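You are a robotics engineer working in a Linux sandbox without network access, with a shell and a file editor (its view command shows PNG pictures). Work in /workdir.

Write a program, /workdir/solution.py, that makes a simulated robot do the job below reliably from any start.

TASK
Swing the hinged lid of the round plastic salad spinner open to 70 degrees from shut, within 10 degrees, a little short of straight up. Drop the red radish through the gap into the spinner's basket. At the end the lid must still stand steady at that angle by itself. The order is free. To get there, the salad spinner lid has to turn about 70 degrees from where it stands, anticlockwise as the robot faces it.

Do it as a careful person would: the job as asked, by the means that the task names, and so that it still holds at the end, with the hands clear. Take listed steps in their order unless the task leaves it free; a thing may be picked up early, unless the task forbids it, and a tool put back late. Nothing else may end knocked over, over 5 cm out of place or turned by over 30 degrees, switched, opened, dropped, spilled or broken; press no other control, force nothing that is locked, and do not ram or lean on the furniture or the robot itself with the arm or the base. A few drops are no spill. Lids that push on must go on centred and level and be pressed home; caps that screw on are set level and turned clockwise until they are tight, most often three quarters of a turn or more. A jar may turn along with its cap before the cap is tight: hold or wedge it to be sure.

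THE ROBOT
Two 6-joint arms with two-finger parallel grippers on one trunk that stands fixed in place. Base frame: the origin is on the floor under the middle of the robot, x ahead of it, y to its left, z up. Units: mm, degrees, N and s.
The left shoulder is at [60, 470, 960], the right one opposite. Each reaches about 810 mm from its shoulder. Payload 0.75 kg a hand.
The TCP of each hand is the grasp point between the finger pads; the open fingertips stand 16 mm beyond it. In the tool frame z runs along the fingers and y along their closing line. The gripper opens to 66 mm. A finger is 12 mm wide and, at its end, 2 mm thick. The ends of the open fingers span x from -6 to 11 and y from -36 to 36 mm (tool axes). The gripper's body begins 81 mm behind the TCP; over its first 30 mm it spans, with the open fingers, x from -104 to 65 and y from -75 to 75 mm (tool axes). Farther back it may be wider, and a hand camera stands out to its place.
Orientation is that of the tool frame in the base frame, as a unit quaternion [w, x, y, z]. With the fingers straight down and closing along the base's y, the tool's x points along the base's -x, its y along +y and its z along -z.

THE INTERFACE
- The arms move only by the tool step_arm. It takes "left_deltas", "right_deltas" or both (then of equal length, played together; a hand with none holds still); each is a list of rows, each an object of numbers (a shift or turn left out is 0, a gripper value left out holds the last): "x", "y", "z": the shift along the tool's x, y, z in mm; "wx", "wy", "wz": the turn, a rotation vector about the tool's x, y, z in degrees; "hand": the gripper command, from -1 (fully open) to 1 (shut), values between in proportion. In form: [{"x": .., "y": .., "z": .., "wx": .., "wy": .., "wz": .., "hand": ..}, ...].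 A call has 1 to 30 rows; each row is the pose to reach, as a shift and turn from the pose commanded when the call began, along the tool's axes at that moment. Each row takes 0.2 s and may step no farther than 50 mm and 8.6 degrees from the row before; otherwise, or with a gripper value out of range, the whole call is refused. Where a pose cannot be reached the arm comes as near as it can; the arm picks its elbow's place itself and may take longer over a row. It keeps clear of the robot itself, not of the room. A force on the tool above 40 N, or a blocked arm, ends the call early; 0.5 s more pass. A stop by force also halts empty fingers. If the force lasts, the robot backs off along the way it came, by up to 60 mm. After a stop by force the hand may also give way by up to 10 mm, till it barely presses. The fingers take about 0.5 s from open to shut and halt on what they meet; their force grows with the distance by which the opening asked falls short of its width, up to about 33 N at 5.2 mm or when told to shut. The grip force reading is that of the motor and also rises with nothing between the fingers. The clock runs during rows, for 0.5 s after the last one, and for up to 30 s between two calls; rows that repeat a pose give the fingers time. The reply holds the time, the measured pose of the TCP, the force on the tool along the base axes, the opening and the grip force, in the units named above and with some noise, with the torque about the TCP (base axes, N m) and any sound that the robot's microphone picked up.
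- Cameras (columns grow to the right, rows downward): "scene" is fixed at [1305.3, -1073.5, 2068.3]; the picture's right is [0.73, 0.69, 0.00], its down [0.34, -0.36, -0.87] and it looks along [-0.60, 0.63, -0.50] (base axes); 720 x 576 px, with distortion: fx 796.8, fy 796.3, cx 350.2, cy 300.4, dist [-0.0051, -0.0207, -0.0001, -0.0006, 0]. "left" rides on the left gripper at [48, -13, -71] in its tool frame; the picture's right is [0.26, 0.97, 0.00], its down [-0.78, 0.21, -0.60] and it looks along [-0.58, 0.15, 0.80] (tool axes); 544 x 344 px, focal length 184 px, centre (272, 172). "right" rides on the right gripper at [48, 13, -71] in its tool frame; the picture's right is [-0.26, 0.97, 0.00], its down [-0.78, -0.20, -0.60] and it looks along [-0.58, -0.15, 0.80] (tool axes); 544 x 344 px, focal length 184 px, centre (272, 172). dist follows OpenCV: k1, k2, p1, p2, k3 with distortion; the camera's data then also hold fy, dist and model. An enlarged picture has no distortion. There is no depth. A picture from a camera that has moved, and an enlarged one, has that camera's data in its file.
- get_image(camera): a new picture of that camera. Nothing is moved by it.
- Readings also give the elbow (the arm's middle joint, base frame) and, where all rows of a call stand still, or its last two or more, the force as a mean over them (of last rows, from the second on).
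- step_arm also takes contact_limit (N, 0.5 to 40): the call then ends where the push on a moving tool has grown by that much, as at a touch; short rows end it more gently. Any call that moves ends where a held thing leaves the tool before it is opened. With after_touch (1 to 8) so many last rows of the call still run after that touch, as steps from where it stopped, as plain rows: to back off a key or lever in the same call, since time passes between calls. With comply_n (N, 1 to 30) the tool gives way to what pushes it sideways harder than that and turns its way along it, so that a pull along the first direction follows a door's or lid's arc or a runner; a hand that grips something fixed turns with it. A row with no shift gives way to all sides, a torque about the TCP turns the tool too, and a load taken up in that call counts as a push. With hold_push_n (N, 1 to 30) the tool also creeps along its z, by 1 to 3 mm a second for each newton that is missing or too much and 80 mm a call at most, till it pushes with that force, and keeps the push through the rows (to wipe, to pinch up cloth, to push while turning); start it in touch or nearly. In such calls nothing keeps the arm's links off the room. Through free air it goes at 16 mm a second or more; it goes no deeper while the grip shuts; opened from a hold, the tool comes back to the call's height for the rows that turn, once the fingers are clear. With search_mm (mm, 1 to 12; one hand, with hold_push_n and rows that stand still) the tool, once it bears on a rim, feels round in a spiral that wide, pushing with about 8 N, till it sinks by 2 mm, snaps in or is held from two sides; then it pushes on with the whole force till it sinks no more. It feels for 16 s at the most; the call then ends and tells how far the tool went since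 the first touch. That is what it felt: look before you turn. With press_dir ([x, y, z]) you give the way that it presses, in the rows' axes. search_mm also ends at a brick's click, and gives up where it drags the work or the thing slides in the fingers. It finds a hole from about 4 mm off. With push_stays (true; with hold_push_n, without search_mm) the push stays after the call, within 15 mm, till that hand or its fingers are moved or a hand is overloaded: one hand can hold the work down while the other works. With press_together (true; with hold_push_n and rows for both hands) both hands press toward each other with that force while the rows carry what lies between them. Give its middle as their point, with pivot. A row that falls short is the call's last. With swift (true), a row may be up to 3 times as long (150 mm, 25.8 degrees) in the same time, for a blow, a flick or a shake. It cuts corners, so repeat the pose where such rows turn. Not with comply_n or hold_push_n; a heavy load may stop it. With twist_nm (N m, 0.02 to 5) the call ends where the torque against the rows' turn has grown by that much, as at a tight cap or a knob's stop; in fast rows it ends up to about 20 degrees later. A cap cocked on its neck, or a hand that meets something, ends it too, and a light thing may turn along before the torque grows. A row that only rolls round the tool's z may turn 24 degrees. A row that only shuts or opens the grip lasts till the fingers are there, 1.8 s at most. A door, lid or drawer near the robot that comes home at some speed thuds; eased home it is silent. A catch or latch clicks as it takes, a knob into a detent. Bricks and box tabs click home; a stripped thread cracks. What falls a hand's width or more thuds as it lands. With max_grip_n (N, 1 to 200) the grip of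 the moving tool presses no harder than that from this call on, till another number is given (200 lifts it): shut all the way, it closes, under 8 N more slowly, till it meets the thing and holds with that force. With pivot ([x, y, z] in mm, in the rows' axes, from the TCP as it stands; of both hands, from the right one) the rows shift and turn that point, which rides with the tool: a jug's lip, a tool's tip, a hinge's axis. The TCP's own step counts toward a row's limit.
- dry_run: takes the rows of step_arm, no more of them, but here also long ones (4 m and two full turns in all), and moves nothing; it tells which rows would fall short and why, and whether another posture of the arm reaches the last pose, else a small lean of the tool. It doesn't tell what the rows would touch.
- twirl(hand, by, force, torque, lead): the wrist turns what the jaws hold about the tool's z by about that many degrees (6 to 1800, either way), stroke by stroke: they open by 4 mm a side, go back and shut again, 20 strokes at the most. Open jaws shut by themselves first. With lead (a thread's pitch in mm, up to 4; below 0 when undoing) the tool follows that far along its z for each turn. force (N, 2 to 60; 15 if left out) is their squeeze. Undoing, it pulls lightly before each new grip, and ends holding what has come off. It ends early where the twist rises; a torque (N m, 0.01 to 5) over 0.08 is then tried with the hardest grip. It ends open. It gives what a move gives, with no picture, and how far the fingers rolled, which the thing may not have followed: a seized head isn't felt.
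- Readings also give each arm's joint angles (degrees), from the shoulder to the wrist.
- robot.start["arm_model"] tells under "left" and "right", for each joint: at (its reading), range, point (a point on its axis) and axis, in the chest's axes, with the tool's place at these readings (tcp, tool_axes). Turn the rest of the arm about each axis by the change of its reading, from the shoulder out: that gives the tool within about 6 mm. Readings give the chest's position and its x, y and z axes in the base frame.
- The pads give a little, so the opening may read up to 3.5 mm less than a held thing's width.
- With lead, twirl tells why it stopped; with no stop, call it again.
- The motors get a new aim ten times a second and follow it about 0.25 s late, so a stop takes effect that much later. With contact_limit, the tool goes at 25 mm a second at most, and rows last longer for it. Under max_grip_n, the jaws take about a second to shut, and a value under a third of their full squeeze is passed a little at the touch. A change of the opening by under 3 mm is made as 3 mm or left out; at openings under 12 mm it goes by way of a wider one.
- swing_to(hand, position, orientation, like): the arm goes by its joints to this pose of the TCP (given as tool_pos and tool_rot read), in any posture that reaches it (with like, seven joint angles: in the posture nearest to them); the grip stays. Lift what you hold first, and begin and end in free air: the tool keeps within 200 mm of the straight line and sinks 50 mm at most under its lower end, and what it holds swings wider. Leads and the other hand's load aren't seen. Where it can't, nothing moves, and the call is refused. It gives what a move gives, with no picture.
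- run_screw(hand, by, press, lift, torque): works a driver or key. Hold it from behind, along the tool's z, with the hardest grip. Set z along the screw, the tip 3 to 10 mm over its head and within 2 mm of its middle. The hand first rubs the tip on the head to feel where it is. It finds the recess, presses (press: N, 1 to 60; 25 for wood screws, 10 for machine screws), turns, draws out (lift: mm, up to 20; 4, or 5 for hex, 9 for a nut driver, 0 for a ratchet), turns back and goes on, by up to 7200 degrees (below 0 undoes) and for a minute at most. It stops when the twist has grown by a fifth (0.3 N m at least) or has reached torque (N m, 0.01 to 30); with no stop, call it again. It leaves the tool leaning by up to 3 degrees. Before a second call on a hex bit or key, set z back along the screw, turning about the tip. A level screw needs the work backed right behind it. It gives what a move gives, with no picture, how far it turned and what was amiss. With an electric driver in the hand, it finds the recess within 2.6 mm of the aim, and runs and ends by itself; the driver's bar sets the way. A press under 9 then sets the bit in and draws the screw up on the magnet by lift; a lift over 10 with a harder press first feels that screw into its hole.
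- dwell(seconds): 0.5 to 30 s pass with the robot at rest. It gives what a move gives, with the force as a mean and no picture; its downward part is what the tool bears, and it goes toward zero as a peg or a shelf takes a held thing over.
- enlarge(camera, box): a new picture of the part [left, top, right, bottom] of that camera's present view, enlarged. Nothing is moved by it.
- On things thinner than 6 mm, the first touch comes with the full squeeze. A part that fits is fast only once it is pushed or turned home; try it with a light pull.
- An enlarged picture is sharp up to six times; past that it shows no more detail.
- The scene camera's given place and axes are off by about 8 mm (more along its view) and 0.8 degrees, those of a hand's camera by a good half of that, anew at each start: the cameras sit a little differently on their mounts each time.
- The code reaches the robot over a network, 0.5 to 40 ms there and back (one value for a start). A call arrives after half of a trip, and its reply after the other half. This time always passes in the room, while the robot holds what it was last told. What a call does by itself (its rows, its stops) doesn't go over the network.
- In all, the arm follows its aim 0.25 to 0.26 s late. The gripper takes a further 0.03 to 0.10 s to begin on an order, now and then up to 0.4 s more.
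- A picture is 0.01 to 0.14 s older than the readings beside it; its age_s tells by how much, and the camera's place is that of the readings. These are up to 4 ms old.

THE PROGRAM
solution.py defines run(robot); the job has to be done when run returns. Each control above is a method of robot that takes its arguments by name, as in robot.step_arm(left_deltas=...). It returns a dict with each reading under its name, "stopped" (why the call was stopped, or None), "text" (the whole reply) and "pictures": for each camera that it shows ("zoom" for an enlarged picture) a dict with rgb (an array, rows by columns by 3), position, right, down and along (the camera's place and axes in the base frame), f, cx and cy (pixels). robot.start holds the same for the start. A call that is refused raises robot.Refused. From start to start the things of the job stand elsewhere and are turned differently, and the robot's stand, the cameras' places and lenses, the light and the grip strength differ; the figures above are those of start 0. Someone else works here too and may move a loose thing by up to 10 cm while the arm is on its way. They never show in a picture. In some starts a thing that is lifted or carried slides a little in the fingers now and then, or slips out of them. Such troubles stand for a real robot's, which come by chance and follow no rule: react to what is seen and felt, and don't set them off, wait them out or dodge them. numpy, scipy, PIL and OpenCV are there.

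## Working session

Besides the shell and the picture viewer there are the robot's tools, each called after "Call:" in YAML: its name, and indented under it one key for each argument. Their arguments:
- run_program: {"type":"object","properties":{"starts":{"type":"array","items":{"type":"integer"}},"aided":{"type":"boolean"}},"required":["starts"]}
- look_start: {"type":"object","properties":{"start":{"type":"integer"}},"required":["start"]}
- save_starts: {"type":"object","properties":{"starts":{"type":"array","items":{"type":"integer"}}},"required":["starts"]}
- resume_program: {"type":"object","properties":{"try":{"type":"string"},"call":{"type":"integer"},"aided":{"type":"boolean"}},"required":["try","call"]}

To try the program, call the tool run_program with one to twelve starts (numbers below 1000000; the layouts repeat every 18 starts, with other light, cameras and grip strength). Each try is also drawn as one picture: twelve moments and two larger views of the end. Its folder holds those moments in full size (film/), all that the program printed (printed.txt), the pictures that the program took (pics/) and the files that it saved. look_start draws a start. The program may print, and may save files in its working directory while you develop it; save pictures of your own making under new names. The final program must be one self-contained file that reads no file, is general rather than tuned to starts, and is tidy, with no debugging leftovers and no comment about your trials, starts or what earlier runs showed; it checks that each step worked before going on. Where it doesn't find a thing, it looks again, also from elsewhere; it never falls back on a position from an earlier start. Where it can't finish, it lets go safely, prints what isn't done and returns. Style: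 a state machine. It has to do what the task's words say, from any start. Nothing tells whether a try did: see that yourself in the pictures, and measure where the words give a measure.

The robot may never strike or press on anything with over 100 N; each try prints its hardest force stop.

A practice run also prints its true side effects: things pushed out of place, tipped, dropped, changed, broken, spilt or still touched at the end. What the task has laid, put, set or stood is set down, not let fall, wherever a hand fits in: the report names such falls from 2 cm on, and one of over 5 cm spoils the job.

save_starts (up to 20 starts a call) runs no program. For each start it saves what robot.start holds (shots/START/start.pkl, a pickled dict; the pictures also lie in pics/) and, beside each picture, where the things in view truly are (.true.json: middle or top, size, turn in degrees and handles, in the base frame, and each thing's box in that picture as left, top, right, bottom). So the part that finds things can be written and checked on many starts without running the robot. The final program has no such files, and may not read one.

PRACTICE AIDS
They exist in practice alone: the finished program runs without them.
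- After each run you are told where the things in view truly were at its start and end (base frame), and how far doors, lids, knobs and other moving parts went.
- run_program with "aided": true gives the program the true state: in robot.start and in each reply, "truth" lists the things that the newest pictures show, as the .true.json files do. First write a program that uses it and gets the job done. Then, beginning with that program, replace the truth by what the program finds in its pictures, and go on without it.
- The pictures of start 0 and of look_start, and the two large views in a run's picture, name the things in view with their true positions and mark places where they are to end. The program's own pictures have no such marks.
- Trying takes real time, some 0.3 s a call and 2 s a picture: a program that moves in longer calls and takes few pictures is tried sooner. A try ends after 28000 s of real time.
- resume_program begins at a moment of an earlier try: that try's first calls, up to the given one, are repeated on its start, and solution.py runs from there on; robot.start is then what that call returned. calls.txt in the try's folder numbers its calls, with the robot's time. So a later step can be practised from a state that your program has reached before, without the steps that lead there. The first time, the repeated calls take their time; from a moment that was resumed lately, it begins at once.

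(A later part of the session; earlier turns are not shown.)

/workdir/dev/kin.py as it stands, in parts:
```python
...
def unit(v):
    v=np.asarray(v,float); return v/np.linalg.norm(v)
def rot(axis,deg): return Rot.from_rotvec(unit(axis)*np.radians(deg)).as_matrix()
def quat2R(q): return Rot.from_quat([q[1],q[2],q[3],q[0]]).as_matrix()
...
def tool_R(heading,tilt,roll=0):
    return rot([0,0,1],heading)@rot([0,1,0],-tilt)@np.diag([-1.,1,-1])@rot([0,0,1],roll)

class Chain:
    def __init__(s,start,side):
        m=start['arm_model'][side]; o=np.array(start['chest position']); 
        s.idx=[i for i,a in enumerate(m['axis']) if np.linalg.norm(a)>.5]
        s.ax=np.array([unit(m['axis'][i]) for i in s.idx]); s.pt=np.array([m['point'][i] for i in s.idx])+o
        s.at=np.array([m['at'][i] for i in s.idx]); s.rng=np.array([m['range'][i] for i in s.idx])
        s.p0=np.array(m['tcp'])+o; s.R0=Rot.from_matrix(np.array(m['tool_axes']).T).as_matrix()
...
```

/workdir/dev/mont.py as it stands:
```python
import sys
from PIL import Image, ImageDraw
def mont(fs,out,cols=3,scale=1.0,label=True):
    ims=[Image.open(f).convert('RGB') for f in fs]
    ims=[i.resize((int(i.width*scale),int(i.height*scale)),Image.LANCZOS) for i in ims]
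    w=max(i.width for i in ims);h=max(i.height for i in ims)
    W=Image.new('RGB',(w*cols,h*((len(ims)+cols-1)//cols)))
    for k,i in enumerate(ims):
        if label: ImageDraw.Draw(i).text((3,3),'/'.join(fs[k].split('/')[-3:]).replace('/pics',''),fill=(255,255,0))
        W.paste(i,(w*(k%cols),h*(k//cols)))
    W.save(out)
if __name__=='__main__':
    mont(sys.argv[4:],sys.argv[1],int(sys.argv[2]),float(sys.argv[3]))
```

View /workdir/v/a.png

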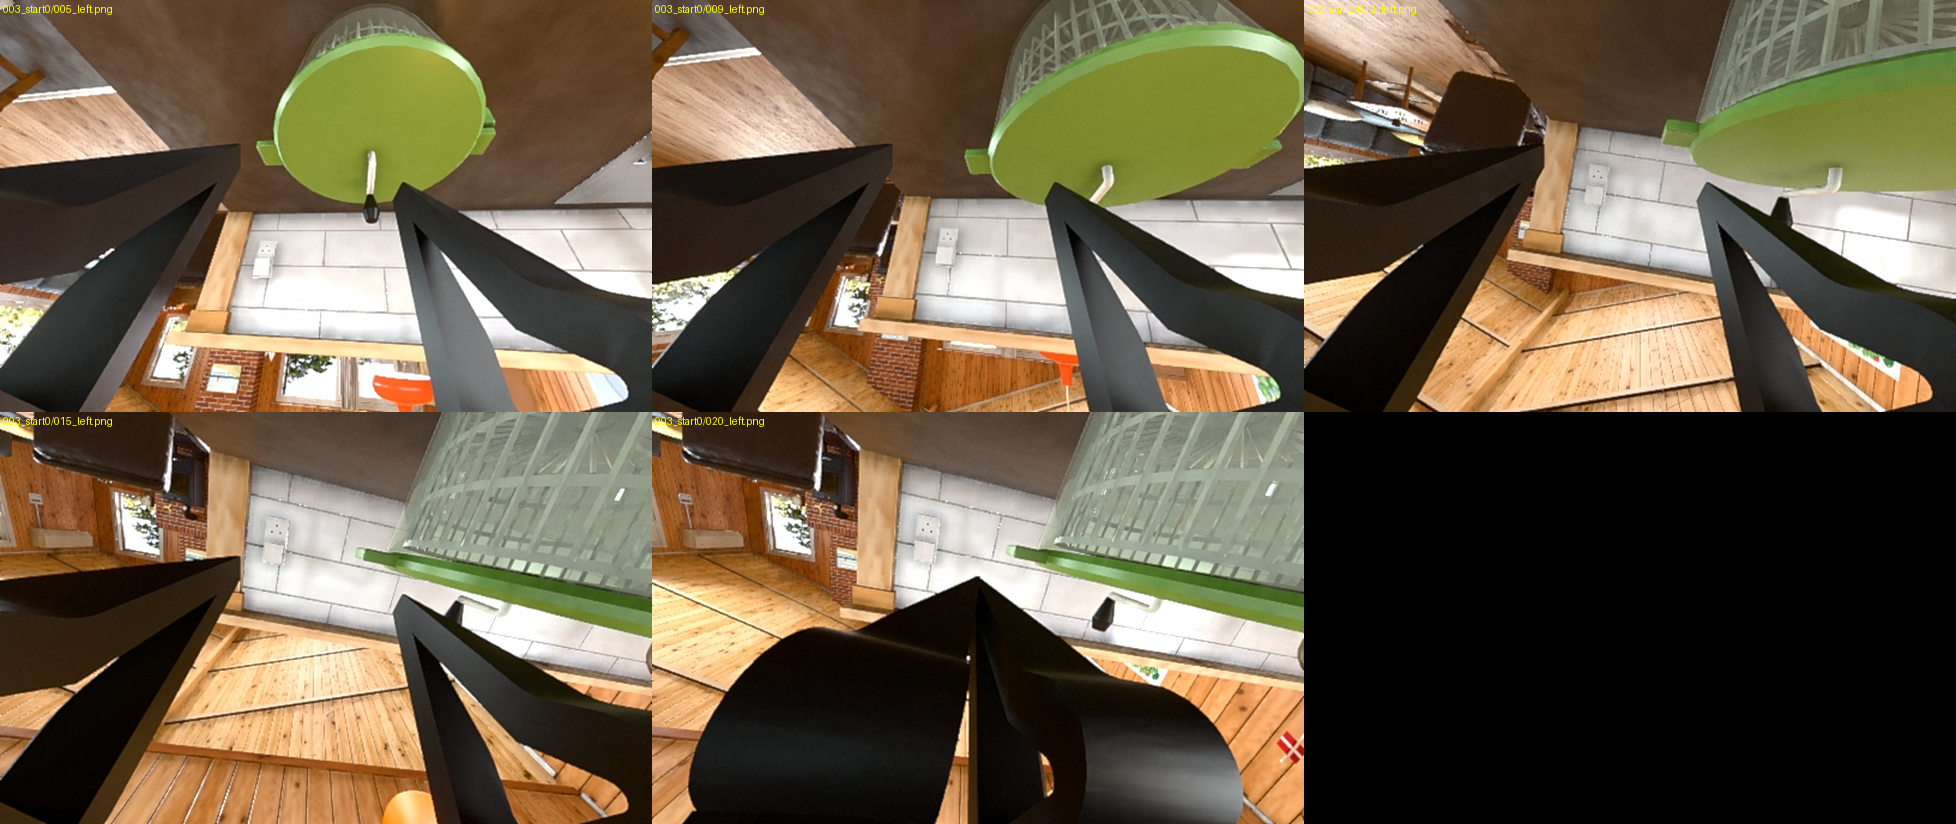

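View /workdir/v/b.png

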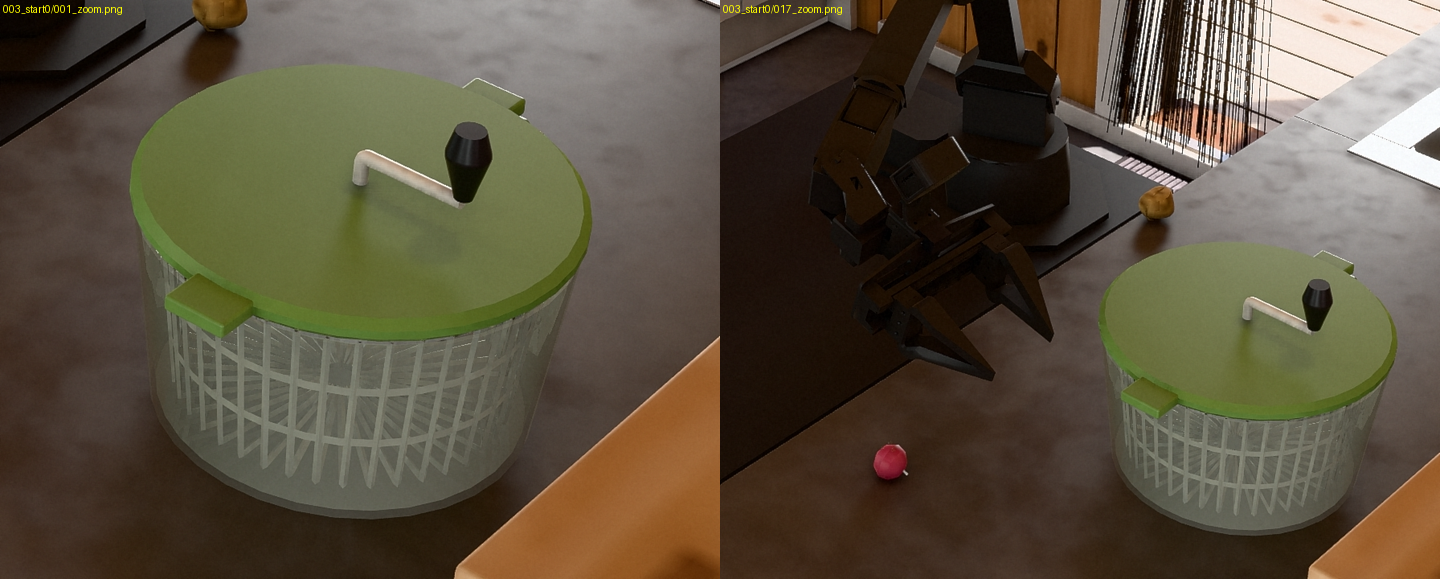

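```bash
cd /workdir/dev && cat > vis0.py <<'EOF'
import numpy as np, cv2, json, pickle
from PIL import Image
from scipy.optimize import least_squares
from kin import *
def load(f):
    d=json.load(open(f.replace('.png','.json')))
    for k in ('position','right','down','along','dist'):
        if k in d: d[k]=np.array(d[k],float)
    d['rgb']=np.array(Image.open(f).convert('RGB')); return d
def greenness(rgb):
    a=cv2.GaussianBlur(rgb.astype(np.float32),(0,0),0.7); r,g,b=a[...,0],a[...,1],a[...,2]
    return np.minimum((g-b)/(g+12)/0.30,(g-0.92*r)/(g+12)/0.08)
def outline(pic):
    m=(greenness(pic['rgb'])>1).astype(np.uint8)
    m=cv2.morphologyEx(m,cv2.MORPH_OPEN,np.ones((3,3),np.uint8))
    cs,_=cv2.findContours(m,cv2.RETR_EXTERNAL,cv2.CHAIN_APPROX_NONE)
    c=max(cs,key=cv2.contourArea)[:,0].astype(float); h,w=m.shape
    return c[(c[:,0]>1)&(c[:,1]>1)&(c[:,0]<w-2)&(c[:,1]<h-2)]
def proj(pic,P,dR=np.eye(3),dp=0):
    C=np.array([pic['right'],pic['down'],pic['along']])@dR.T
    q=(P-pic['position']-dp)@C.T; xy=q[:,:2]/np.maximum(q[:,2:],5)
    if 'dist' in pic:
        k=pic['dist']; r2=(xy**2).sum(1,keepdims=True); xy=xy*(1+k[0]*r2+k[1]*r2**2)
    return xy*[pic['f'],pic.get('fy',pic['f'])]+[pic['cx'],pic['cy']]
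def box(a,b): return np.array([[x,y,z] for x in (a[0],b[0]) for y in (a[1],b[1]) for z in (a[2],b[2])],float)
def ring(r,z,n=48):
    t=np.arange(n)*2*np.pi/n; return np.c_[r*np.cos(t),r*np.sin(t),np.full(n,z)]
def sd(pts,poly):
    i=cv2.convexHull(poly.astype(np.float32),returnPoints=False)[:,0]; h=poly[i]
    e=np.roll(h,-1,0)-h; n=np.c_[e[:,1],-e[:,0]]/np.maximum(np.linalg.norm(e,axis=1,keepdims=True),1e-9)
    return (pts@n.T-(h*n).sum(1)).max(1)
EOF
cat > fitgeo.py <<'EOF'
from vis0 import *
P='/workdir/runs/003_start0/pics/'
pics=[load(P+f+'.png') for f in ['001_zoom','005_left','009_left','012_left','015_left']]
cs=[np.array([530,200,0.])]*5
for s,c in [(5,(580,150)),(9,(530,150)),(12,(530,200)),(13,(530,150)),(16,(530,100)),(17,(530,150))]:
    pics.append(load(f'/workdir/shots/{s}/pics/000_scene.png')); cs.append(np.array([*c,0.]))
ol=[outline(p) for p in pics]
g0=np.array([117,112,1031,1040, 18,142,1033,1043, 22,135,1031,1042, 22,135,1012,1028.])
def parts(g):
    return [np.r_[ring(g[0],g[2]),ring(g[0],g[3]),ring(g[1],1046)],box([-g[4],-g[5],g[6]],[g[4],-110,g[7]]),box([-g[8],110,g[10]],[g[8],g[9],g[11]]),box([-g[12],112,g[14]],[g[12],g[13],g[15]])]
def res1(g,i,x):
    dR=Rot.from_rotvec(np.radians(x[:3])).as_matrix()
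    return np.min([sd(ol[i],proj(pics[i],p+cs[i],dR,x[3:])) for p in parts(g)],0)+0.5
X=[]
for i in range(len(pics)):
    x=np.zeros(6); s=[4,4,4,8,8,8] if 1<=i<=4 else [.5,.5,.5,5,5,5]
    for fs in (20,5,1.5): x=least_squares(lambda x:np.r_[res1(g0,i,x),x/s],x,loss='cauchy',f_scale=fs).x
    X.append(x)
def res(v):
    g=v[:16];X=v[16:].reshape(-1,6)
    return np.r_[np.concatenate([np.r_[res1(g,i,x),x/([4,4,4,8,8,8] if 1<=i<=4 else [.5,.5,.5,5,5,5])] for i,x in enumerate(X)]),(g-g0)/5,(g[0]-117)*5]
v=least_squares(res,np.r_[g0,np.ravel(X)],loss='cauchy',f_scale=1,max_nfev=40).x
np.set_printoptions(suppress=True,precision=1); print(v[:16]);print(v[16:].reshape(-1,6))
fs=[]
for i in range(6):
    x=v[16+6*i:22+6*i]; im=pics[i]['rgb'].copy();dR=Rot.from_rotvec(np.radians(x[:3])).as_matrix()
    for p in ol[i].astype(int): im[p[1],p[0]]=(0,0,255)
    for p in parts(v[:16]): cv2.polylines(im,[cv2.convexHull((proj(pics[i],p+cs[i],dR,x[3:])*16).astype(np.int32))],True,(255,0,0),1,cv2.LINE_AA,4)
    Image.fromarray(im).save(f'/tmp/o{i}.png');fs.append(f'/tmp/o{i}.png')
from mont import mont; mont(fs,'/workdir/v/a.png',3,1)
EOF
time python3 fitgeo.py
```

```text
[ 116.8  115.1 1034.7 1044.3   17.7  141.9 1035.  1043.    15.3  132.5
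 1031.9 1041.9   25.2  136.9 1008.9 1022.5]
[[  1.1   0.9  -0.5   1.2 -16.4 -31.1]
 [  2.5  -2.9  -0.3   1.6  -4.3  -8. ]
 [  2.4  -2.8  -1.2   2.4  -1.5  -6.6]
 [  2.5  -3.4  -2.1   0.7  -3.   -1.2]
 [ -4.3   0.6  14.9 118.7 140.5  -0.9]
 [  0.2  -0.8   0.7 -25.2   9.9  16.1]
 [  0.2  -1.   -0.4 -19.6  17.   -1.3]
 [  2.3  -0.1  -2.6  -5.1 -52.3 -13.7]
 [  0.7   0.1   0.2  -2.6 -20.8  14.2]
 [  1.2   0.4  -1.9  -2.2 -10.3  -5.6]
 [ -0.3  -0.    0.4 -20.1  -3.6  -3.5]]
real	0m17.566s
user	0m22.600s
sys	0m0.148s
```

View /workdir/v/a.png

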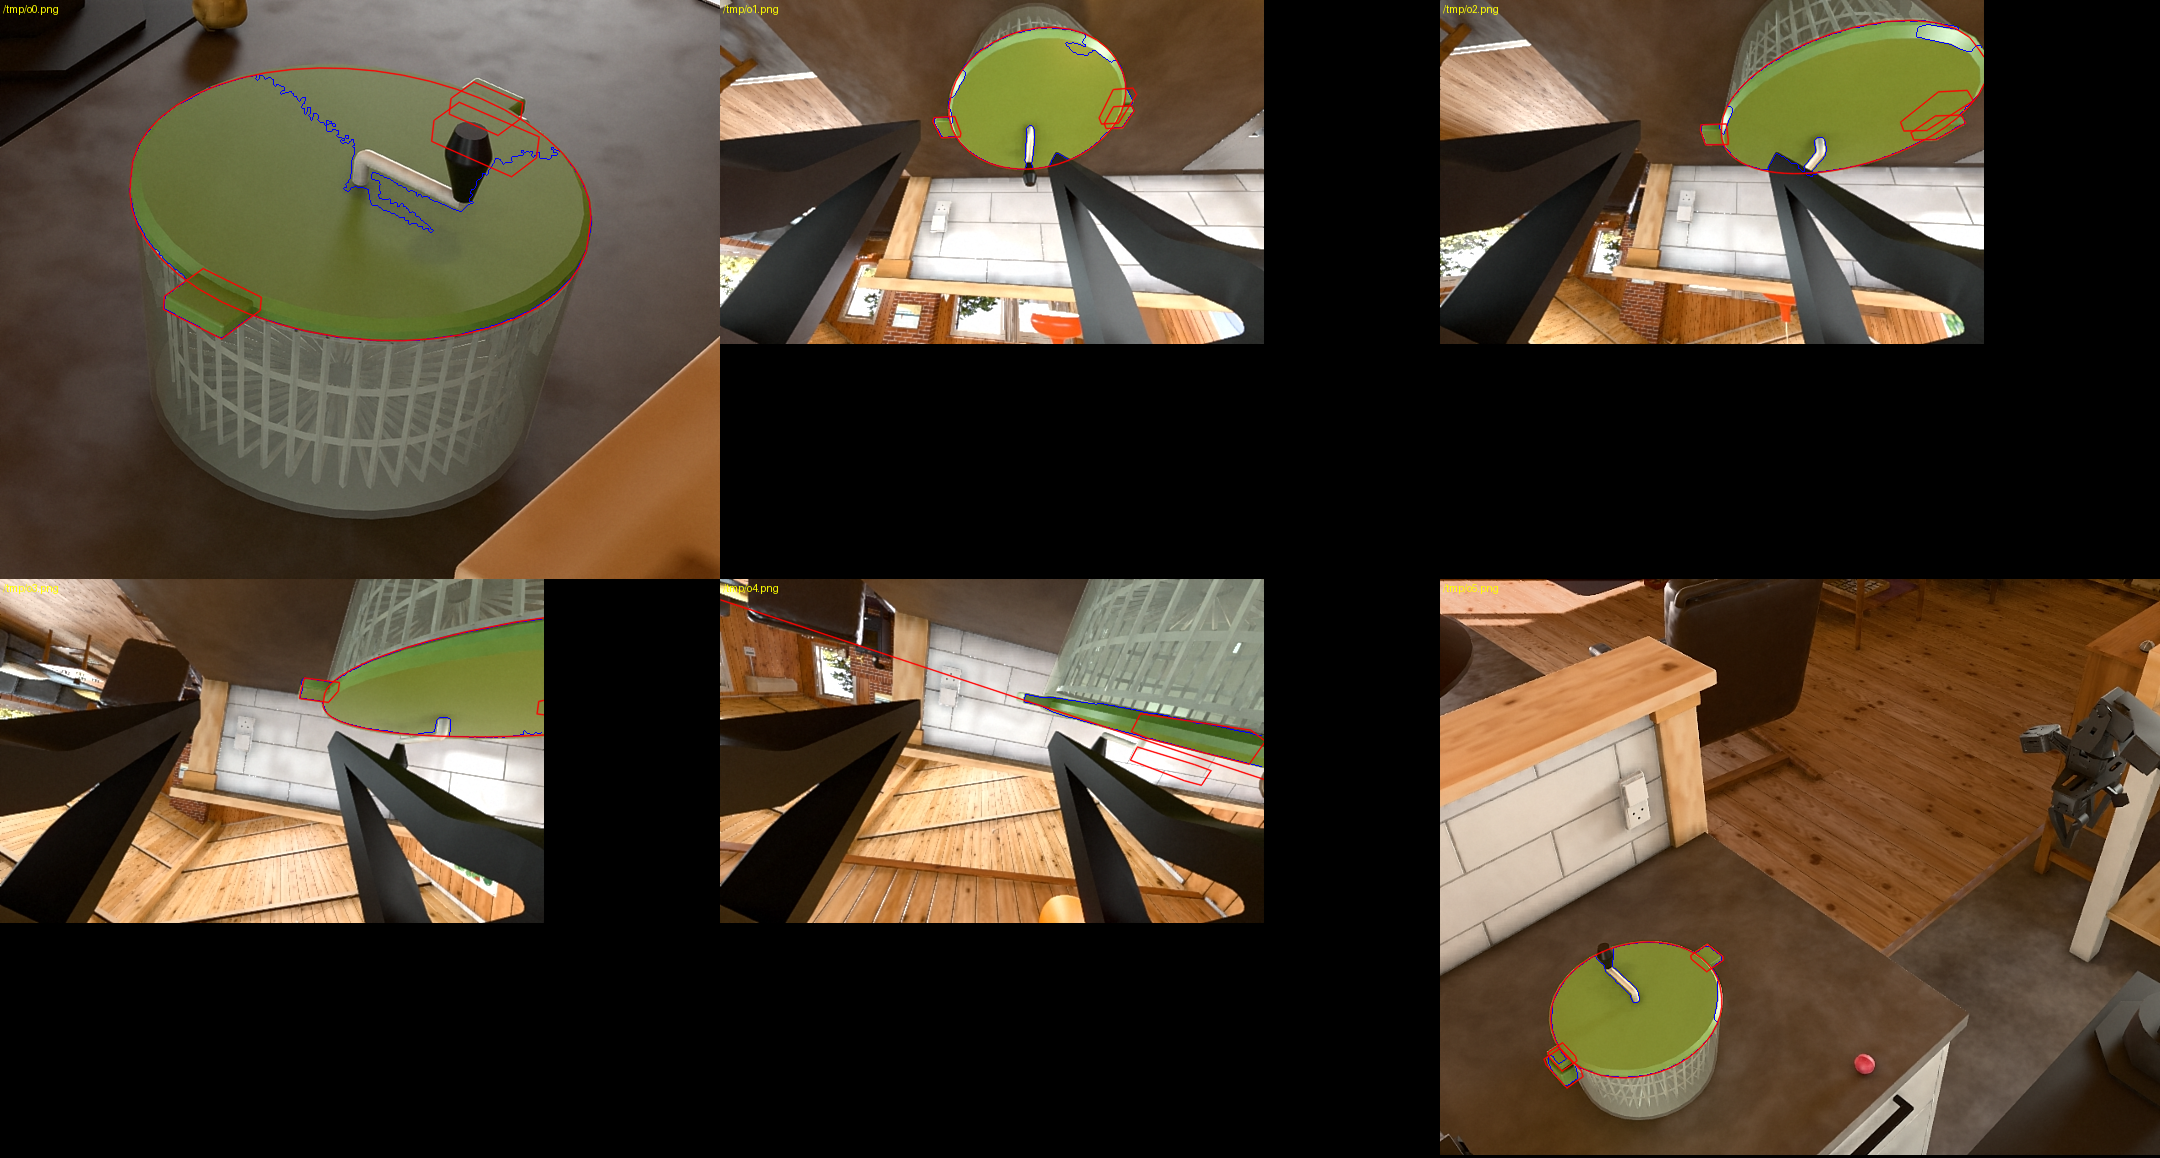

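```bash
cd /workdir/dev && cat > armx.py <<'EOF'
class Arm:
    def __init__(s,robot,side):
        s.r=robot;s.side=side;s.ch=Chain(robot.start,side);s.last=robot.start
    @property
    def p(s): return np.array(s.last[s.side+'_tool_pos'])
    @property
    def R(s): return quat2R(s.last[s.side+'_tool_rot'])
    def go(s,p,R,hand=None,step=30,say=True,**kw):
        p=np.array(p,float)
        dp=s.R.T@(p-s.p); w=np.degrees(Rot.from_matrix(s.R.T@R).as_rotvec())
        n=int(max(1,np.ceil(np.linalg.norm(dp)/step),np.ceil(np.linalg.norm(w)/6)))
        rows=[]
        for i in range(1,n+1):
            f=i/n; r=dict(zip(['x','y','z','wx','wy','wz'],map(float,np.r_[dp,w]*f)))
            if hand is not None: r['hand']=hand
            rows.append(r)
        s.last=s.r.step_arm(**{s.side+'_deltas':rows},**kw)
        if say: print('go',s.side[0],p.round(),'err',(s.p-p).round(1),np.degrees(Rot.from_matrix(s.R@R.T).as_rotvec()).round(0),'q',np.round(s.last[s.side+'_joint angles']),'F',s.last[s.side+'_contact_force'],s.last['stopped'] or '',s.last['time_s'])
        return s.last
def truth(r):
    t=r['truth']; t=t if isinstance(t,list) else t['things']
    o={}
    for x in t: o.setdefault(x['name'],x)
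    return o
np.set_printoptions(suppress=True)
EOF
cat > explore2.py <<'EOF'
def run(robot):
    T=truth(robot.start); c=np.array(T['salad spinner lid']['centre']); H=np.array(T['salad spinner lid']['pivot'])
    A=Arm(robot,'right')
    def ang():
        g=robot.get_image(camera='scene'); print('   LID',truth(g)['salad spinner lid']['now'])
    R=tool_R(45,40)
    A.go([c[0]-150,c[1]-250,1160],R,hand=1); robot.get_image(camera='right')
    R=tool_R(50,85); z=R[:,2]
    tip=np.array([c[0]+6,c[1]-124,1016])
    for d in (80,40,40,15,0,0):
        A.go(tip-z*(16+d),R,step=15)
        if d in (80,0): robot.get_image(camera='right')
    robot.enlarge(camera='scene',box=[360,320,560,480])
    def at(a): return H+rot([-1,0,0],a)@(tip-H)-16*z
    for a in (4,8,12): A.go(at(a),R,step=6)
    ang(); A.go(at(6),R,step=6); robot.dwell(seconds=2); ang()
    for a in (12,17,22,27): A.go(at(a),R,step=6)
    ang(); A.go(at(20),R,step=6); robot.dwell(seconds=2); ang(); robot.get_image(camera='right')
    for a in (27,32,37): A.go(at(a),R,step=6)
    ang(); A.go(at(30),R,step=6); robot.dwell(seconds=10); ang()
    A.go(at(30)-120*z,R); robot.get_image(camera='right')
    robot.enlarge(camera='scene',box=[380,280,600,456])
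EOF
cat kin.py armx.py explore2.py > ../solution.py
```

```text
(no output)
```

Call:
run_program:
  starts: [0]
  aided: true

```text
start 0: the program ran to its end; ended at 46 s after 38 calls; force stops 0; side effects: none; picture: runs/004_start0/film.png
truly, at the start (base frame, mm): salad spinner lid middle [530.0, 200.0, 1039.0], turned to -0.0 degrees (shut 0.0, open 100.0); radish middle [343.0, -13.0, 924.0], turned 8.0 degrees; walnut middle [265.0, 450.0, 925.0], turned -90.0 degrees; salad spinner crank middle [579.0, 200.0, 1082.0], turned to 0.0 degrees (shut 0.0, open 360.0); salad spinner middle [530.0, 211.0, 970.0], turned 0.0 degrees; spinner basket middle [530.0, 200.0, 953.0], turned to 0.0 degrees (shut 0.0, open 360.0)
truly, at the end (base frame, mm): salad spinner lid middle [530.0, 200.0, 1039.0], turned to -0.0 degrees (shut 0.0, open 100.0); radish middle [343.0, -13.0, 924.0], turned 8.0 degrees; spinner basket top [530.0, 200.0, 924.0], turned 0.0 degrees; walnut middle [265.0, 450.0, 925.0], turned -90.0 degrees; salad spinner crank middle [579.0, 200.0, 1082.0], turned to -0.0 degrees (shut 0.0, open 360.0); spinner basket middle [530.0, 200.0, 953.0], turned to 0.0 degrees (shut 0.0, open 360.0); salad spinner middle [530.0, 212.0, 970.0], turned 0.0 degrees
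truly, parts that move: salad spinner lid turns from 0 (shut) to 100 (open) degrees: -0 at the start, -0 to -0 on the way, -0 at the end; salad spinner crank turns from 0 (shut) to 360 (open) degrees: 0 at the start, 0 to 0 on the way, -0 at the end; spinner basket turns from 0 (shut) to 360 (open) degrees: 0 at the start, 0 to 0 on the way, 0 at the end; peninsula outer top drawer slides from 0 (shut) to 420 (open) mm: 0 at the start, 0 to 0 on the way, 0 at the end; spinner basket turns from 0 (shut) to 360 (open) degrees: 0 at the start, 0 to 0 on the way, 0 at the end; dining lamp switch turns from 0 (shut) to 12 (open) degrees: 12 at the start, 12 to 12 on the way, 12 at the end
2.9, 5.6]  5.7
go r [ 500.   33. 1021.] err [-55.1 -44.6  53.5] [-11.  10.  -1.] q [ 50.  13.   0.  95. -36.   3.  36.] F [-5.3, -2.9, 3.9]  6.4
go r [ 500.   33. 1021.] err [-54.6 -44.1  52.6] [-11.  10.  -1.] q [ 50.  14.   0.  95. -40.   2.  40.] F [-4.4, -3.7, 2.2]  7.2
go r [ 516.   52. 1019.] err [-69.1 -62.1  50.2] [-12.  10.  -1.] q [ 50.  14.   0.  95. -44.   2.  44.] F [-7.0, -14.2, 2.9]  7.9
go r [ 526.   64. 1017.] err [-76.7 -71.8  50.1] [-12.  10.  -1.] q [ 50.  15.   0.  95. -46.   2.  47.] F [-7.7, -13.3, 3.3]  8.6
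go r [ 526.   64. 1017.] err [-75.2 -70.1  48.9] [-11.  10.  -1.] q [ 50.  15.   0.  94. -49.   1.  50.] F [-8.0, -11.7, 4.2]  9.4
go r [ 526.   63. 1035.] err [-73.7 -68.3  31.8] [-11.  10.  -1.] q [ 50.  15.   0.  94. -50.   1.  51.] F [-7.6, -14.1, 4.5]  10.2
go r [ 526.   63. 1053.] err [-17.9 -14.8   3.4] [-3.  2. -2.] q [ 50.  31.   0.  79.   6. -11.  -6.] F [-13.0, -15.5, -0.3]  13.8
go r [ 526.   65. 1070.] err [-2.7  2.  -0.8] [-0. -0.  0.] q [ 49.  35.   0.  71.  -8. -11.   7.] F [-14.3, -16.3, -0.5]  15.3
   LID -0.0
go r [ 526.   63. 1044.] err [2.  1.5 8. ] [ 1. -0.  0.] q [ 48.  37.   0.  72.  -7. -15.   7.] F [1.4, 2.9, 7.0]  16.9
   LID -0.0
go r [ 526.   65. 1070.] err [  2.5  -0.1 -20.3] [-1.  1.  0.] q [ 48.  37.   0.  72.  -8. -12.   7.] F [-3.8, -4.6, -4.7]  20.8
go r [ 526.   69. 1092.] err [  1.8   0.4 -19.9] [-1.  1. -0.] q [49. 36.  0. 68. -8. -7.  8.] F [0.4, -1.5, -8.9]  22.9
go r [ 526.   75. 1113.] err [-0.5  0.8 -1.2] [-0. -0.  0.] q [ 49.  35.   0.  63. -16.  -3.  16.] F [4.0, 0.5, -8.7]  24.9
go r [ 526.   82. 1134.] err [-2.4 -3.4  5.2] [ 1. -0. -0.] q [ 50.  35.   0.  59. -13.   0.  14.] F [-2.0, -7.4, -6.5]  26.2
   LID -0.0
go r [ 526.   72. 1104.] err [-1.4  3.5  5.9] [ 0. -0. -0.] q [49. 35.  0. 64. -8. -4.  8.] F [11.4, 18.0, 1.6]  27.9
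   LID -0.0
go r [ 526.   82. 1134.] err [-3.4 -4.  -1.8] [ 1. -0. -0.] q [ 50.  35.   0.  60. -15.  -1.  15.] F [-4.5, -13.0, -4.9]  32.0
go r [ 526.   91. 1153.] err [ -3.1 -13.2 -20.9] [ 0. -0.  0.] q [ 50.  34.   0.  60. -16.  -1.  16.] F [-4.6, -12.8, -5.2]  32.8
go r [ 526.  102. 1172.] err [ -3.3 -24.2 -39. ] [ 1. -1. -0.] q [ 50.  34.   0.  60. -16.  -1.  16.] F [-4.2, -13.5, -4.4]  33.5
   LID -0.0
go r [ 526.   87. 1146.] err [ -2.9  -9.5 -11.6] [ 0. -1. -0.] q [ 50.  34.   0.  60. -17.  -0.  16.] F [-2.9, -8.4, -2.2]  34.3
   LID -0.0
go r [ 449.   -4. 1156.] err [ 6.7  3.6 -2.1] [0. 0. 0.] q [50. 12.  0. 91. -2. -8.  2.] F [11.9, 15.1, 0.0]  46.1
```

```bash
cd /workdir/runs/004_start0; head -5 printed.txt; ls pics | grep png | tr '\n' ' '
```

```text
go r [ 380.  -50. 1160.] err [-1.4 -3.8 -6.3] [-1.  0. -0.] q [55.  9.  0. 69. -8. 64. 11.] F [-9.6, -14.9, -9.4]  3.5
go r [ 475.    3. 1024.] err [-31.3 -15.3  55. ] [-11.  11.  -1.] q [ 51.  13.   0.  95. -30.   4.  31.] F [-0.3, 2.9, 5.6]  5.7
go r [ 500.   33. 1021.] err [-55.1 -44.6  53.5] [-11.  10.  -1.] q [ 50.  13.   0.  95. -36.   3.  36.] F [-5.3, -2.9, 3.9]  6.4
go r [ 500.   33. 1021.] err [-54.6 -44.1  52.6] [-11.  10.  -1.] q [ 50.  14.   0.  95. -40.   2.  40.] F [-4.4, -3.7, 2.2]  7.2
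go r [ 516.   52. 1019.] err [-69.1 -62.1  50.2] [-12.  10.  -1.] q [ 50.  14.   0.  95. -44.   2.  44.] F [-7.0, -14.2, 2.9]  7.9
000_left.png 000_right.png 000_scene.png 002_right.png 005_right.png 010_right.png 012_right.png 013_zoom.png 018_scene.png 021_scene.png 027_scene.png 030_scene.png 031_right.png 035_scene.png 039_scene.png 041_right.png 042_zoom.png 
```

View /workdir/runs/004_start0/film.png

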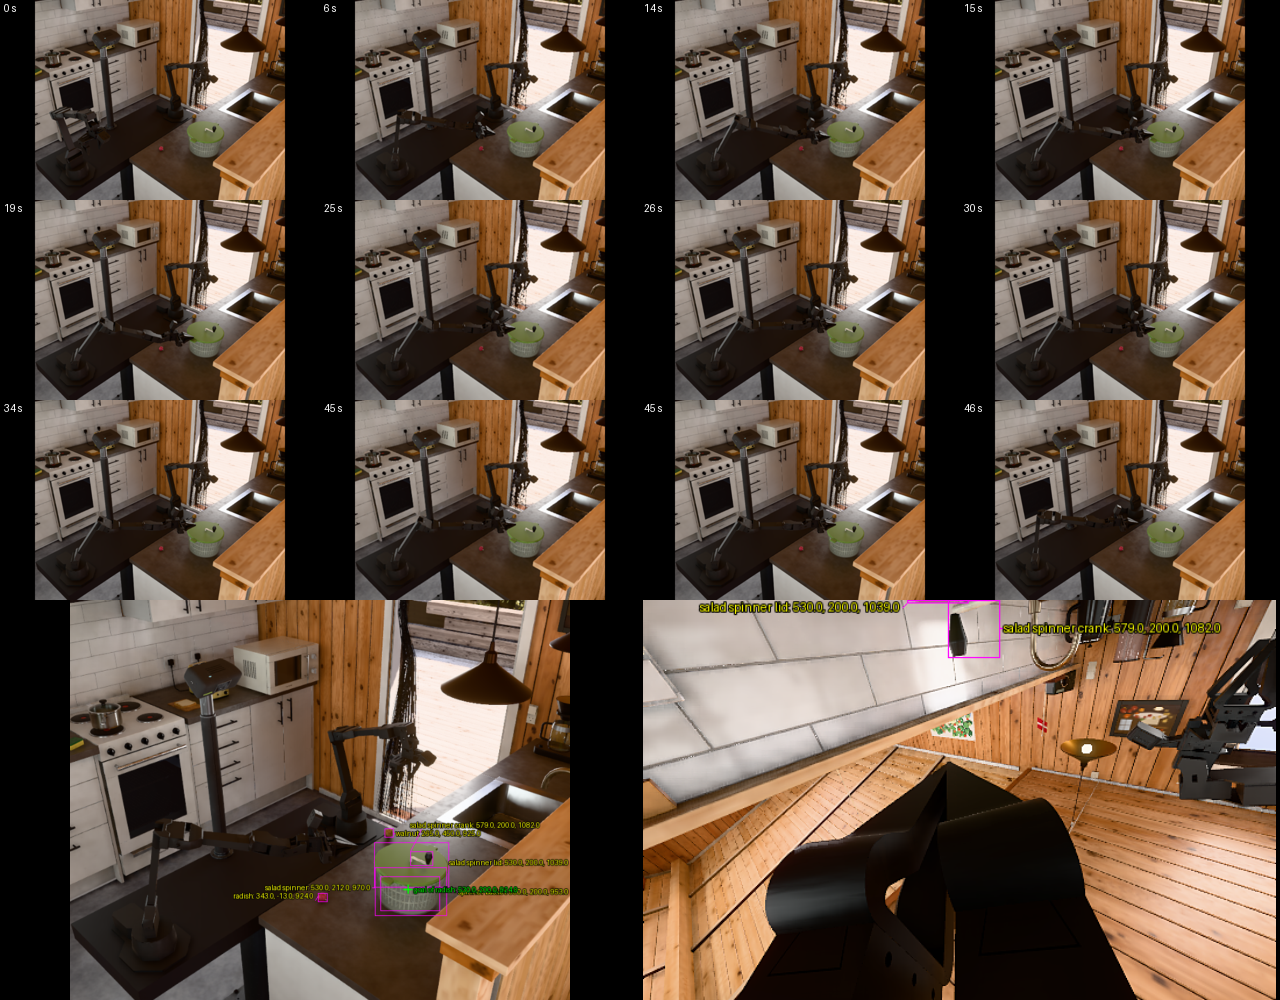

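```bash
cd /workdir/dev && cat > explore3.py <<'EOF'
def run(robot):
    S=robot.start['pictures']['scene']
    L=Arm(robot,'left'); p=np.array([330,400,1230.]); mid=p+[0,0,70]
    v=unit(mid-S['position']); h=np.degrees(np.arctan2(v[1],v[0]))
    q=(mid-S['position']); u=np.array([q@S['right'],q@S['down']])/(q@S['along'])*S['f']+[S['cx'],S['cy']]
    z=-unit(np.array([0,0,1.])-v*v[2])
    for x,hand in ((v,-1),(v,1),(np.cross(v,z),1),(np.cross(v,z),-1)):
        if x[0]>0: x=-x
        R=np.c_[x,np.cross(z,x),z]; p=mid+70*z
        L.go(p,R,hand=hand);L.go(p,R)
        robot.enlarge(camera='scene',box=[u[0]-75,u[1]-60,u[0]+75,u[1]+60])
        robot.get_image(camera='left')
EOF
cat kin.py armx.py explore3.py > ../solution.py
```

```text
(no output)
```

Call:
run_program:
  starts: [0]
  aided: true

```text
start 0: the program ran to its end; ended at 12 s after 16 calls; force stops 0; side effects: none; picture: runs/005_start0/film.png
truly, at the start (base frame, mm): salad spinner lid middle [530.0, 200.0, 1039.0], turned to -0.0 degrees (shut 0.0, open 100.0); radish middle [343.0, -13.0, 924.0], turned 8.0 degrees; walnut middle [265.0, 450.0, 925.0], turned -90.0 degrees; salad spinner crank middle [579.0, 200.0, 1082.0], turned to 0.0 degrees (shut 0.0, open 360.0); salad spinner middle [530.0, 211.0, 970.0], turned 0.0 degrees; spinner basket middle [530.0, 200.0, 953.0], turned to 0.0 degrees (shut 0.0, open 360.0)
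truly, at the end (base frame, mm): salad spinner lid middle [530.0, 200.0, 1039.0], turned to -0.0 degrees (shut 0.0, open 100.0); radish middle [343.0, -13.0, 924.0], turned 8.0 degrees; walnut middle [265.0, 450.0, 925.0], turned -90.0 degrees; salad spinner crank middle [579.0, 200.0, 1082.0], turned to 0.0 degrees (shut 0.0, open 360.0); salad spinner middle [530.0, 211.0, 970.0], turned 0.0 degrees; spinner basket middle [530.0, 200.0, 953.0], turned to 0.0 degrees (shut 0.0, open 360.0)
truly, parts that move: salad spinner lid turns from 0 (shut) to 100 (open) degrees: -0 at the start, -0 to -0 on the way, -0 at the end; salad spinner crank turns from 0 (shut) to 360 (open) degrees: 0 at the start, 0 to 0 on the way, 0 at the end; spinner basket turns from 0 (shut) to 360 (open) degrees: 0 at the start, 0 to 0 on the way, 0 at the end
go l [ 345.  377. 1236.] err [-1.8  1.6 -1.4] [0. 0. 1.] q [  6. -14.   0.  74.  18. 105. -42.] F [-10.3, 2.9, -12.4]  2.8
go l [ 345.  377. 1236.] err [ 0.4 -0.4  0.5] [ 0. -0. -0.] q [  7. -14.   0.  73.  18. 104. -43.] F [-10.8, 2.5, -13.8]  3.5
go l [ 345.  377. 1236.] err [ 0.8 -1.1  1.3] [-0. -0. -0.] q [  6. -14.   0.  73.  19. 104. -43.] F [-3.3, -1.5, -3.2]  4.8
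go l [ 345.  377. 1236.] err [1.3 0.2 0.7] [ 0. -0. -0.] q [  6. -14.   0.  73.  18. 104. -43.] F [-1.2, 1.1, -1.8]  5.5
go l [ 345.  377. 1236.] err [ 1.  -0.1 -1.4] [-0.  0. -0.] q [  6. -14.   0.  73.  19. 104.  47.] F [2.0, -0.7, -0.2]  9.3
go l [ 345.  377. 1236.] err [ 0.8 -0.5 -1.6] [-0.  0.  0.] q [  6. -14.   0.  73.  18. 104.  48.] F [1.7, 0.2, 0.1]  10.0
go l [ 345.  377. 1236.] err [ 0.8 -0.  -1.7] [0. 0. 0.] q [  6. -14.   0.  73.  18. 104.  47.] F [2.3, 0.7, -0.2]  11.3
go l [ 345.  377. 1236.] err [ 0.6  0.2 -1.4] [ 0.  0. -0.] q [  6. -14.   0.  73.  18. 104.  47.] F [2.5, -1.8, -2.0]  12.1
```

```bash
cd /workdir/dev && cat > grid.py <<'EOF'
from vis0 import *
import glob
from mont import mont
P='/workdir/runs/005_start0/pics/'
zs=sorted(glob.glob(P+'*zoom.png')); ls=sorted(glob.glob(P+'0*left.png'))[1:]
Ct=np.array([[.26,.97,0],[-.78,.21,-.6],[-.58,.15,.8]]); Ct=Rot.from_matrix(Ct).as_matrix()
fs=[]
for k,(z,l) in enumerate(zip(zs,ls)):
    Z=load(z);L=load(l); R=np.array([L['right'],L['down'],L['along']]).T@Ct; p=L['position']-R@[48,-13,-71]
    im=(255*(Z['rgb']/255.)**0.5).astype(np.uint8); ax=1 if k<2 else 0
    for a in range(-100,101,20):
        for b in range(-200,21,20):
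            t=np.zeros(3);t[ax]=a;t[2]=b; u=proj(Z,(p+R@t)[None])[0]
            cv2.circle(im,tuple(u.astype(int)),3 if (a==0 and b==0) else 1,(255,0,0) if a==0 or b==0 else ((0,255,0) if a>0 else (0,200,255)),-1)
    Image.fromarray(im).save(f'/tmp/o{k}.png');fs.append(f'/tmp/o{k}.png')
mont(fs,'/workdir/v/a.png',2,1.1)
EOF
python3 grid.py
```

```text
(no output)
```

View /workdir/v/a.png

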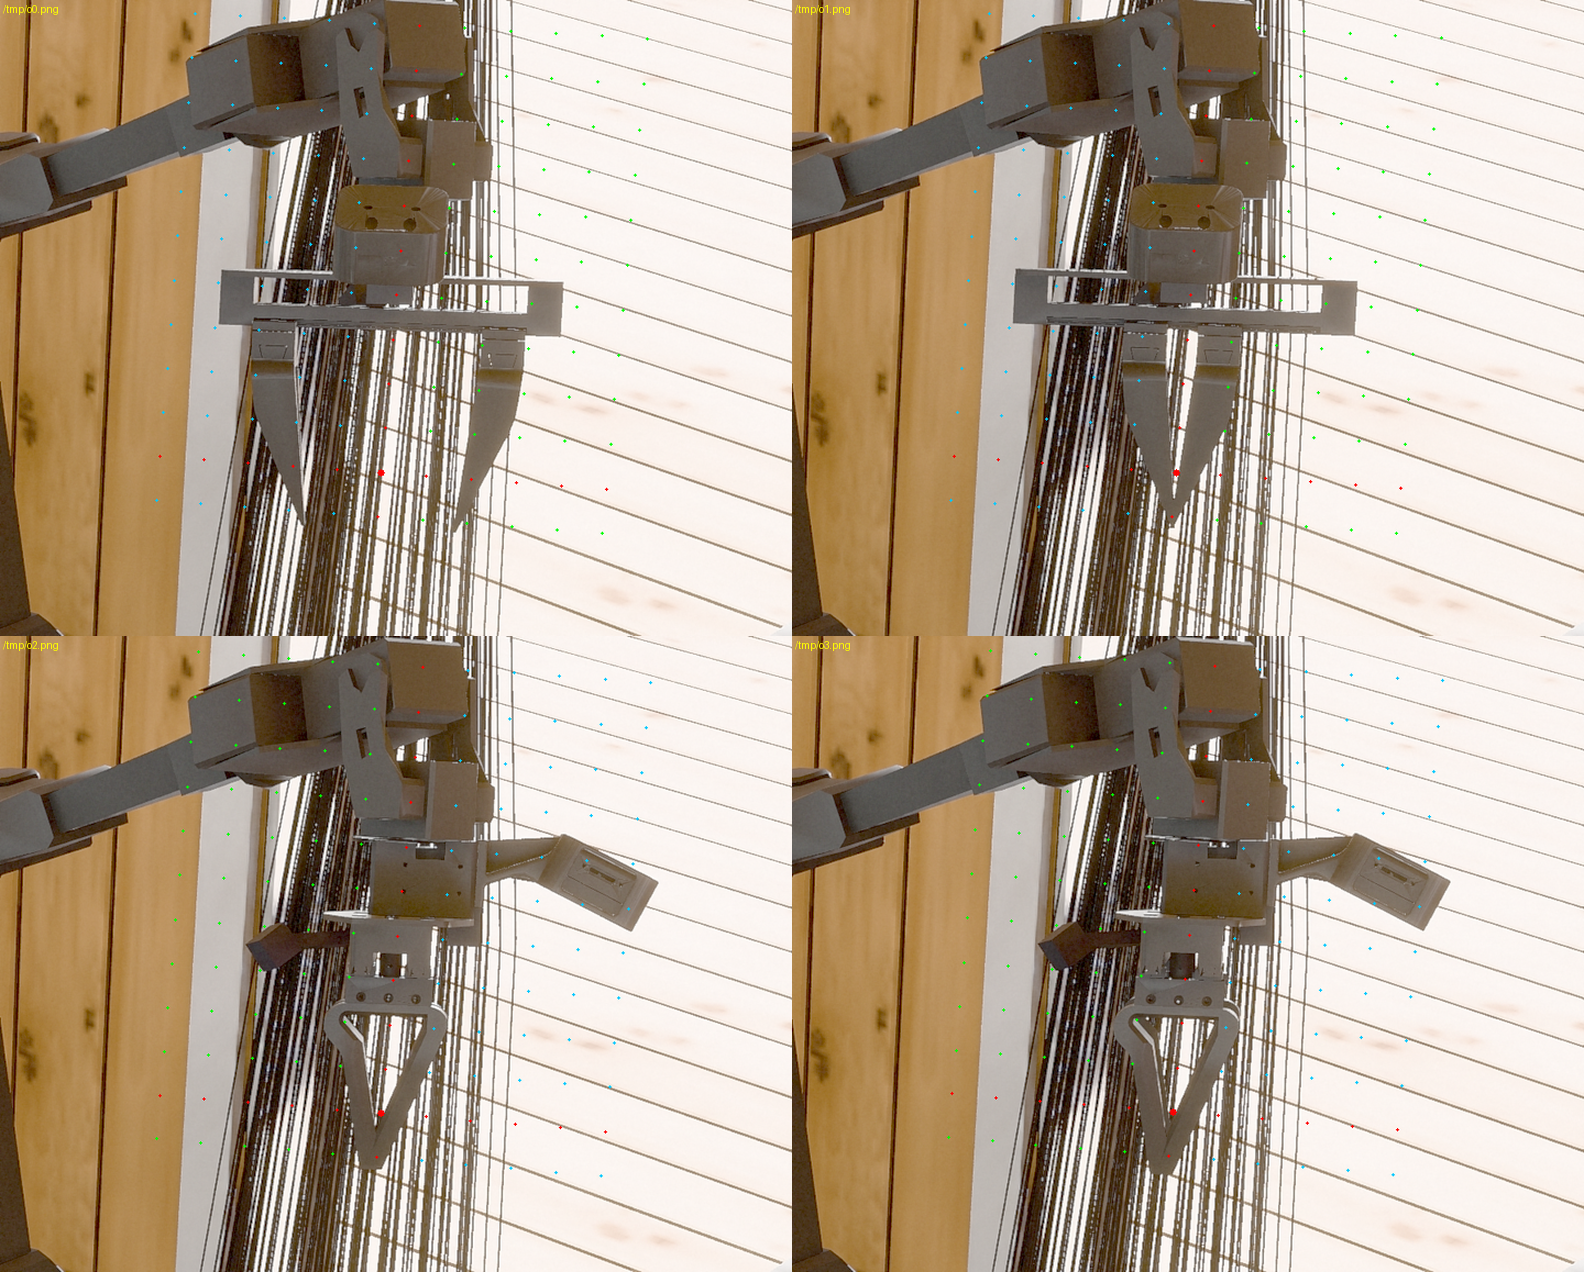

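```bash
cd /workdir/dev && cat > tips0.py <<'EOF'
from vis0 import *
rows=[]
for side,pts in (('left',[(198,128),(333,160)]),('right',[(210,160),(330,130)])):
  for (u,v) in pts:
    r=[]
    for s in range(18):
        im=load(f'/workdir/shots/{s}/pics/000_{side}.png')['rgb']
        c=cv2.resize(im[v-28:v+28,u-28:u+28],None,fx=2,fy=2,interpolation=cv2.INTER_CUBIC); c=(255*(c/255.)**.7).astype(np.uint8)
        cv2.circle(c,(56,56),1,(255,0,0),-1); r.append(c)
    rows.append(np.hstack(r))
Image.fromarray(np.vstack(rows)).save('/workdir/v/a.png')
Ct=Rot.from_matrix(np.array([[.26,.97,0],[-.78,.21,-.6],[-.58,.15,.8]])).as_matrix()
for s in range(4):
    d=pickle.load(open(f'/workdir/shots/{s}/start.pkl','rb'))
    for side in ('left','right'):
        p=d['pictures'][side];R=quat2R(d[side+'_tool_rot'])
        print(side,(R.T@(p['position']-d[side+'_tool_pos'])).round(1),(np.array([p['right'],p['down'],p['along']])@R).round(3).tolist(), proj(p,np.array([[2.5,-33,16],[2.5,33,16]])@R.T+d[side+'_tool_pos']).round().tolist())
EOF
python3 tips0.py
```

```text
left [ 48.2 -12.8 -70.9] [[0.256, 0.967, -0.001], [-0.778, 0.206, -0.594], [-0.574, 0.153, 0.804]] [[210.0, 132.0], [330.0, 160.0]]
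right [ 47.7  11.2 -69.4] [[-0.255, 0.967, 0.0], [-0.776, -0.204, -0.597], [-0.577, -0.152, 0.803]] [[215.0, 160.0], [338.0, 131.0]]
left [ 48.4 -12.7 -70.9] [[0.257, 0.966, 0.001], [-0.776, 0.207, -0.596], [-0.577, 0.152, 0.803]] [[210.0, 132.0], [330.0, 160.0]]
right [ 47.7  11.7 -69.7] [[-0.254, 0.967, 0.001], [-0.776, -0.203, -0.597], [-0.578, -0.153, 0.802]] [[215.0, 159.0], [336.0, 131.0]]
left [ 47.9 -12.8 -71. ] [[0.255, 0.967, -0.001], [-0.776, 0.204, -0.597], [-0.577, 0.153, 0.802]] [[210.0, 131.0], [330.0, 159.0]]
right [ 48.2  13.5 -69.4] [[-0.256, 0.967, -0.0], [-0.776, -0.206, -0.597], [-0.577, -0.153, 0.802]] [[212.0, 161.0], [333.0, 133.0]]
left [ 47.8 -12.6 -71.2] [[0.256, 0.967, -0.0], [-0.777, 0.205, -0.595], [-0.575, 0.153, 0.804]] [[210.0, 131.0], [330.0, 159.0]]
right [ 47.6  13.6 -69.8] [[-0.256, 0.967, -0.001], [-0.776, -0.206, -0.596], [-0.576, -0.152, 0.803]] [[212.0, 160.0], [332.0, 132.0]]
```

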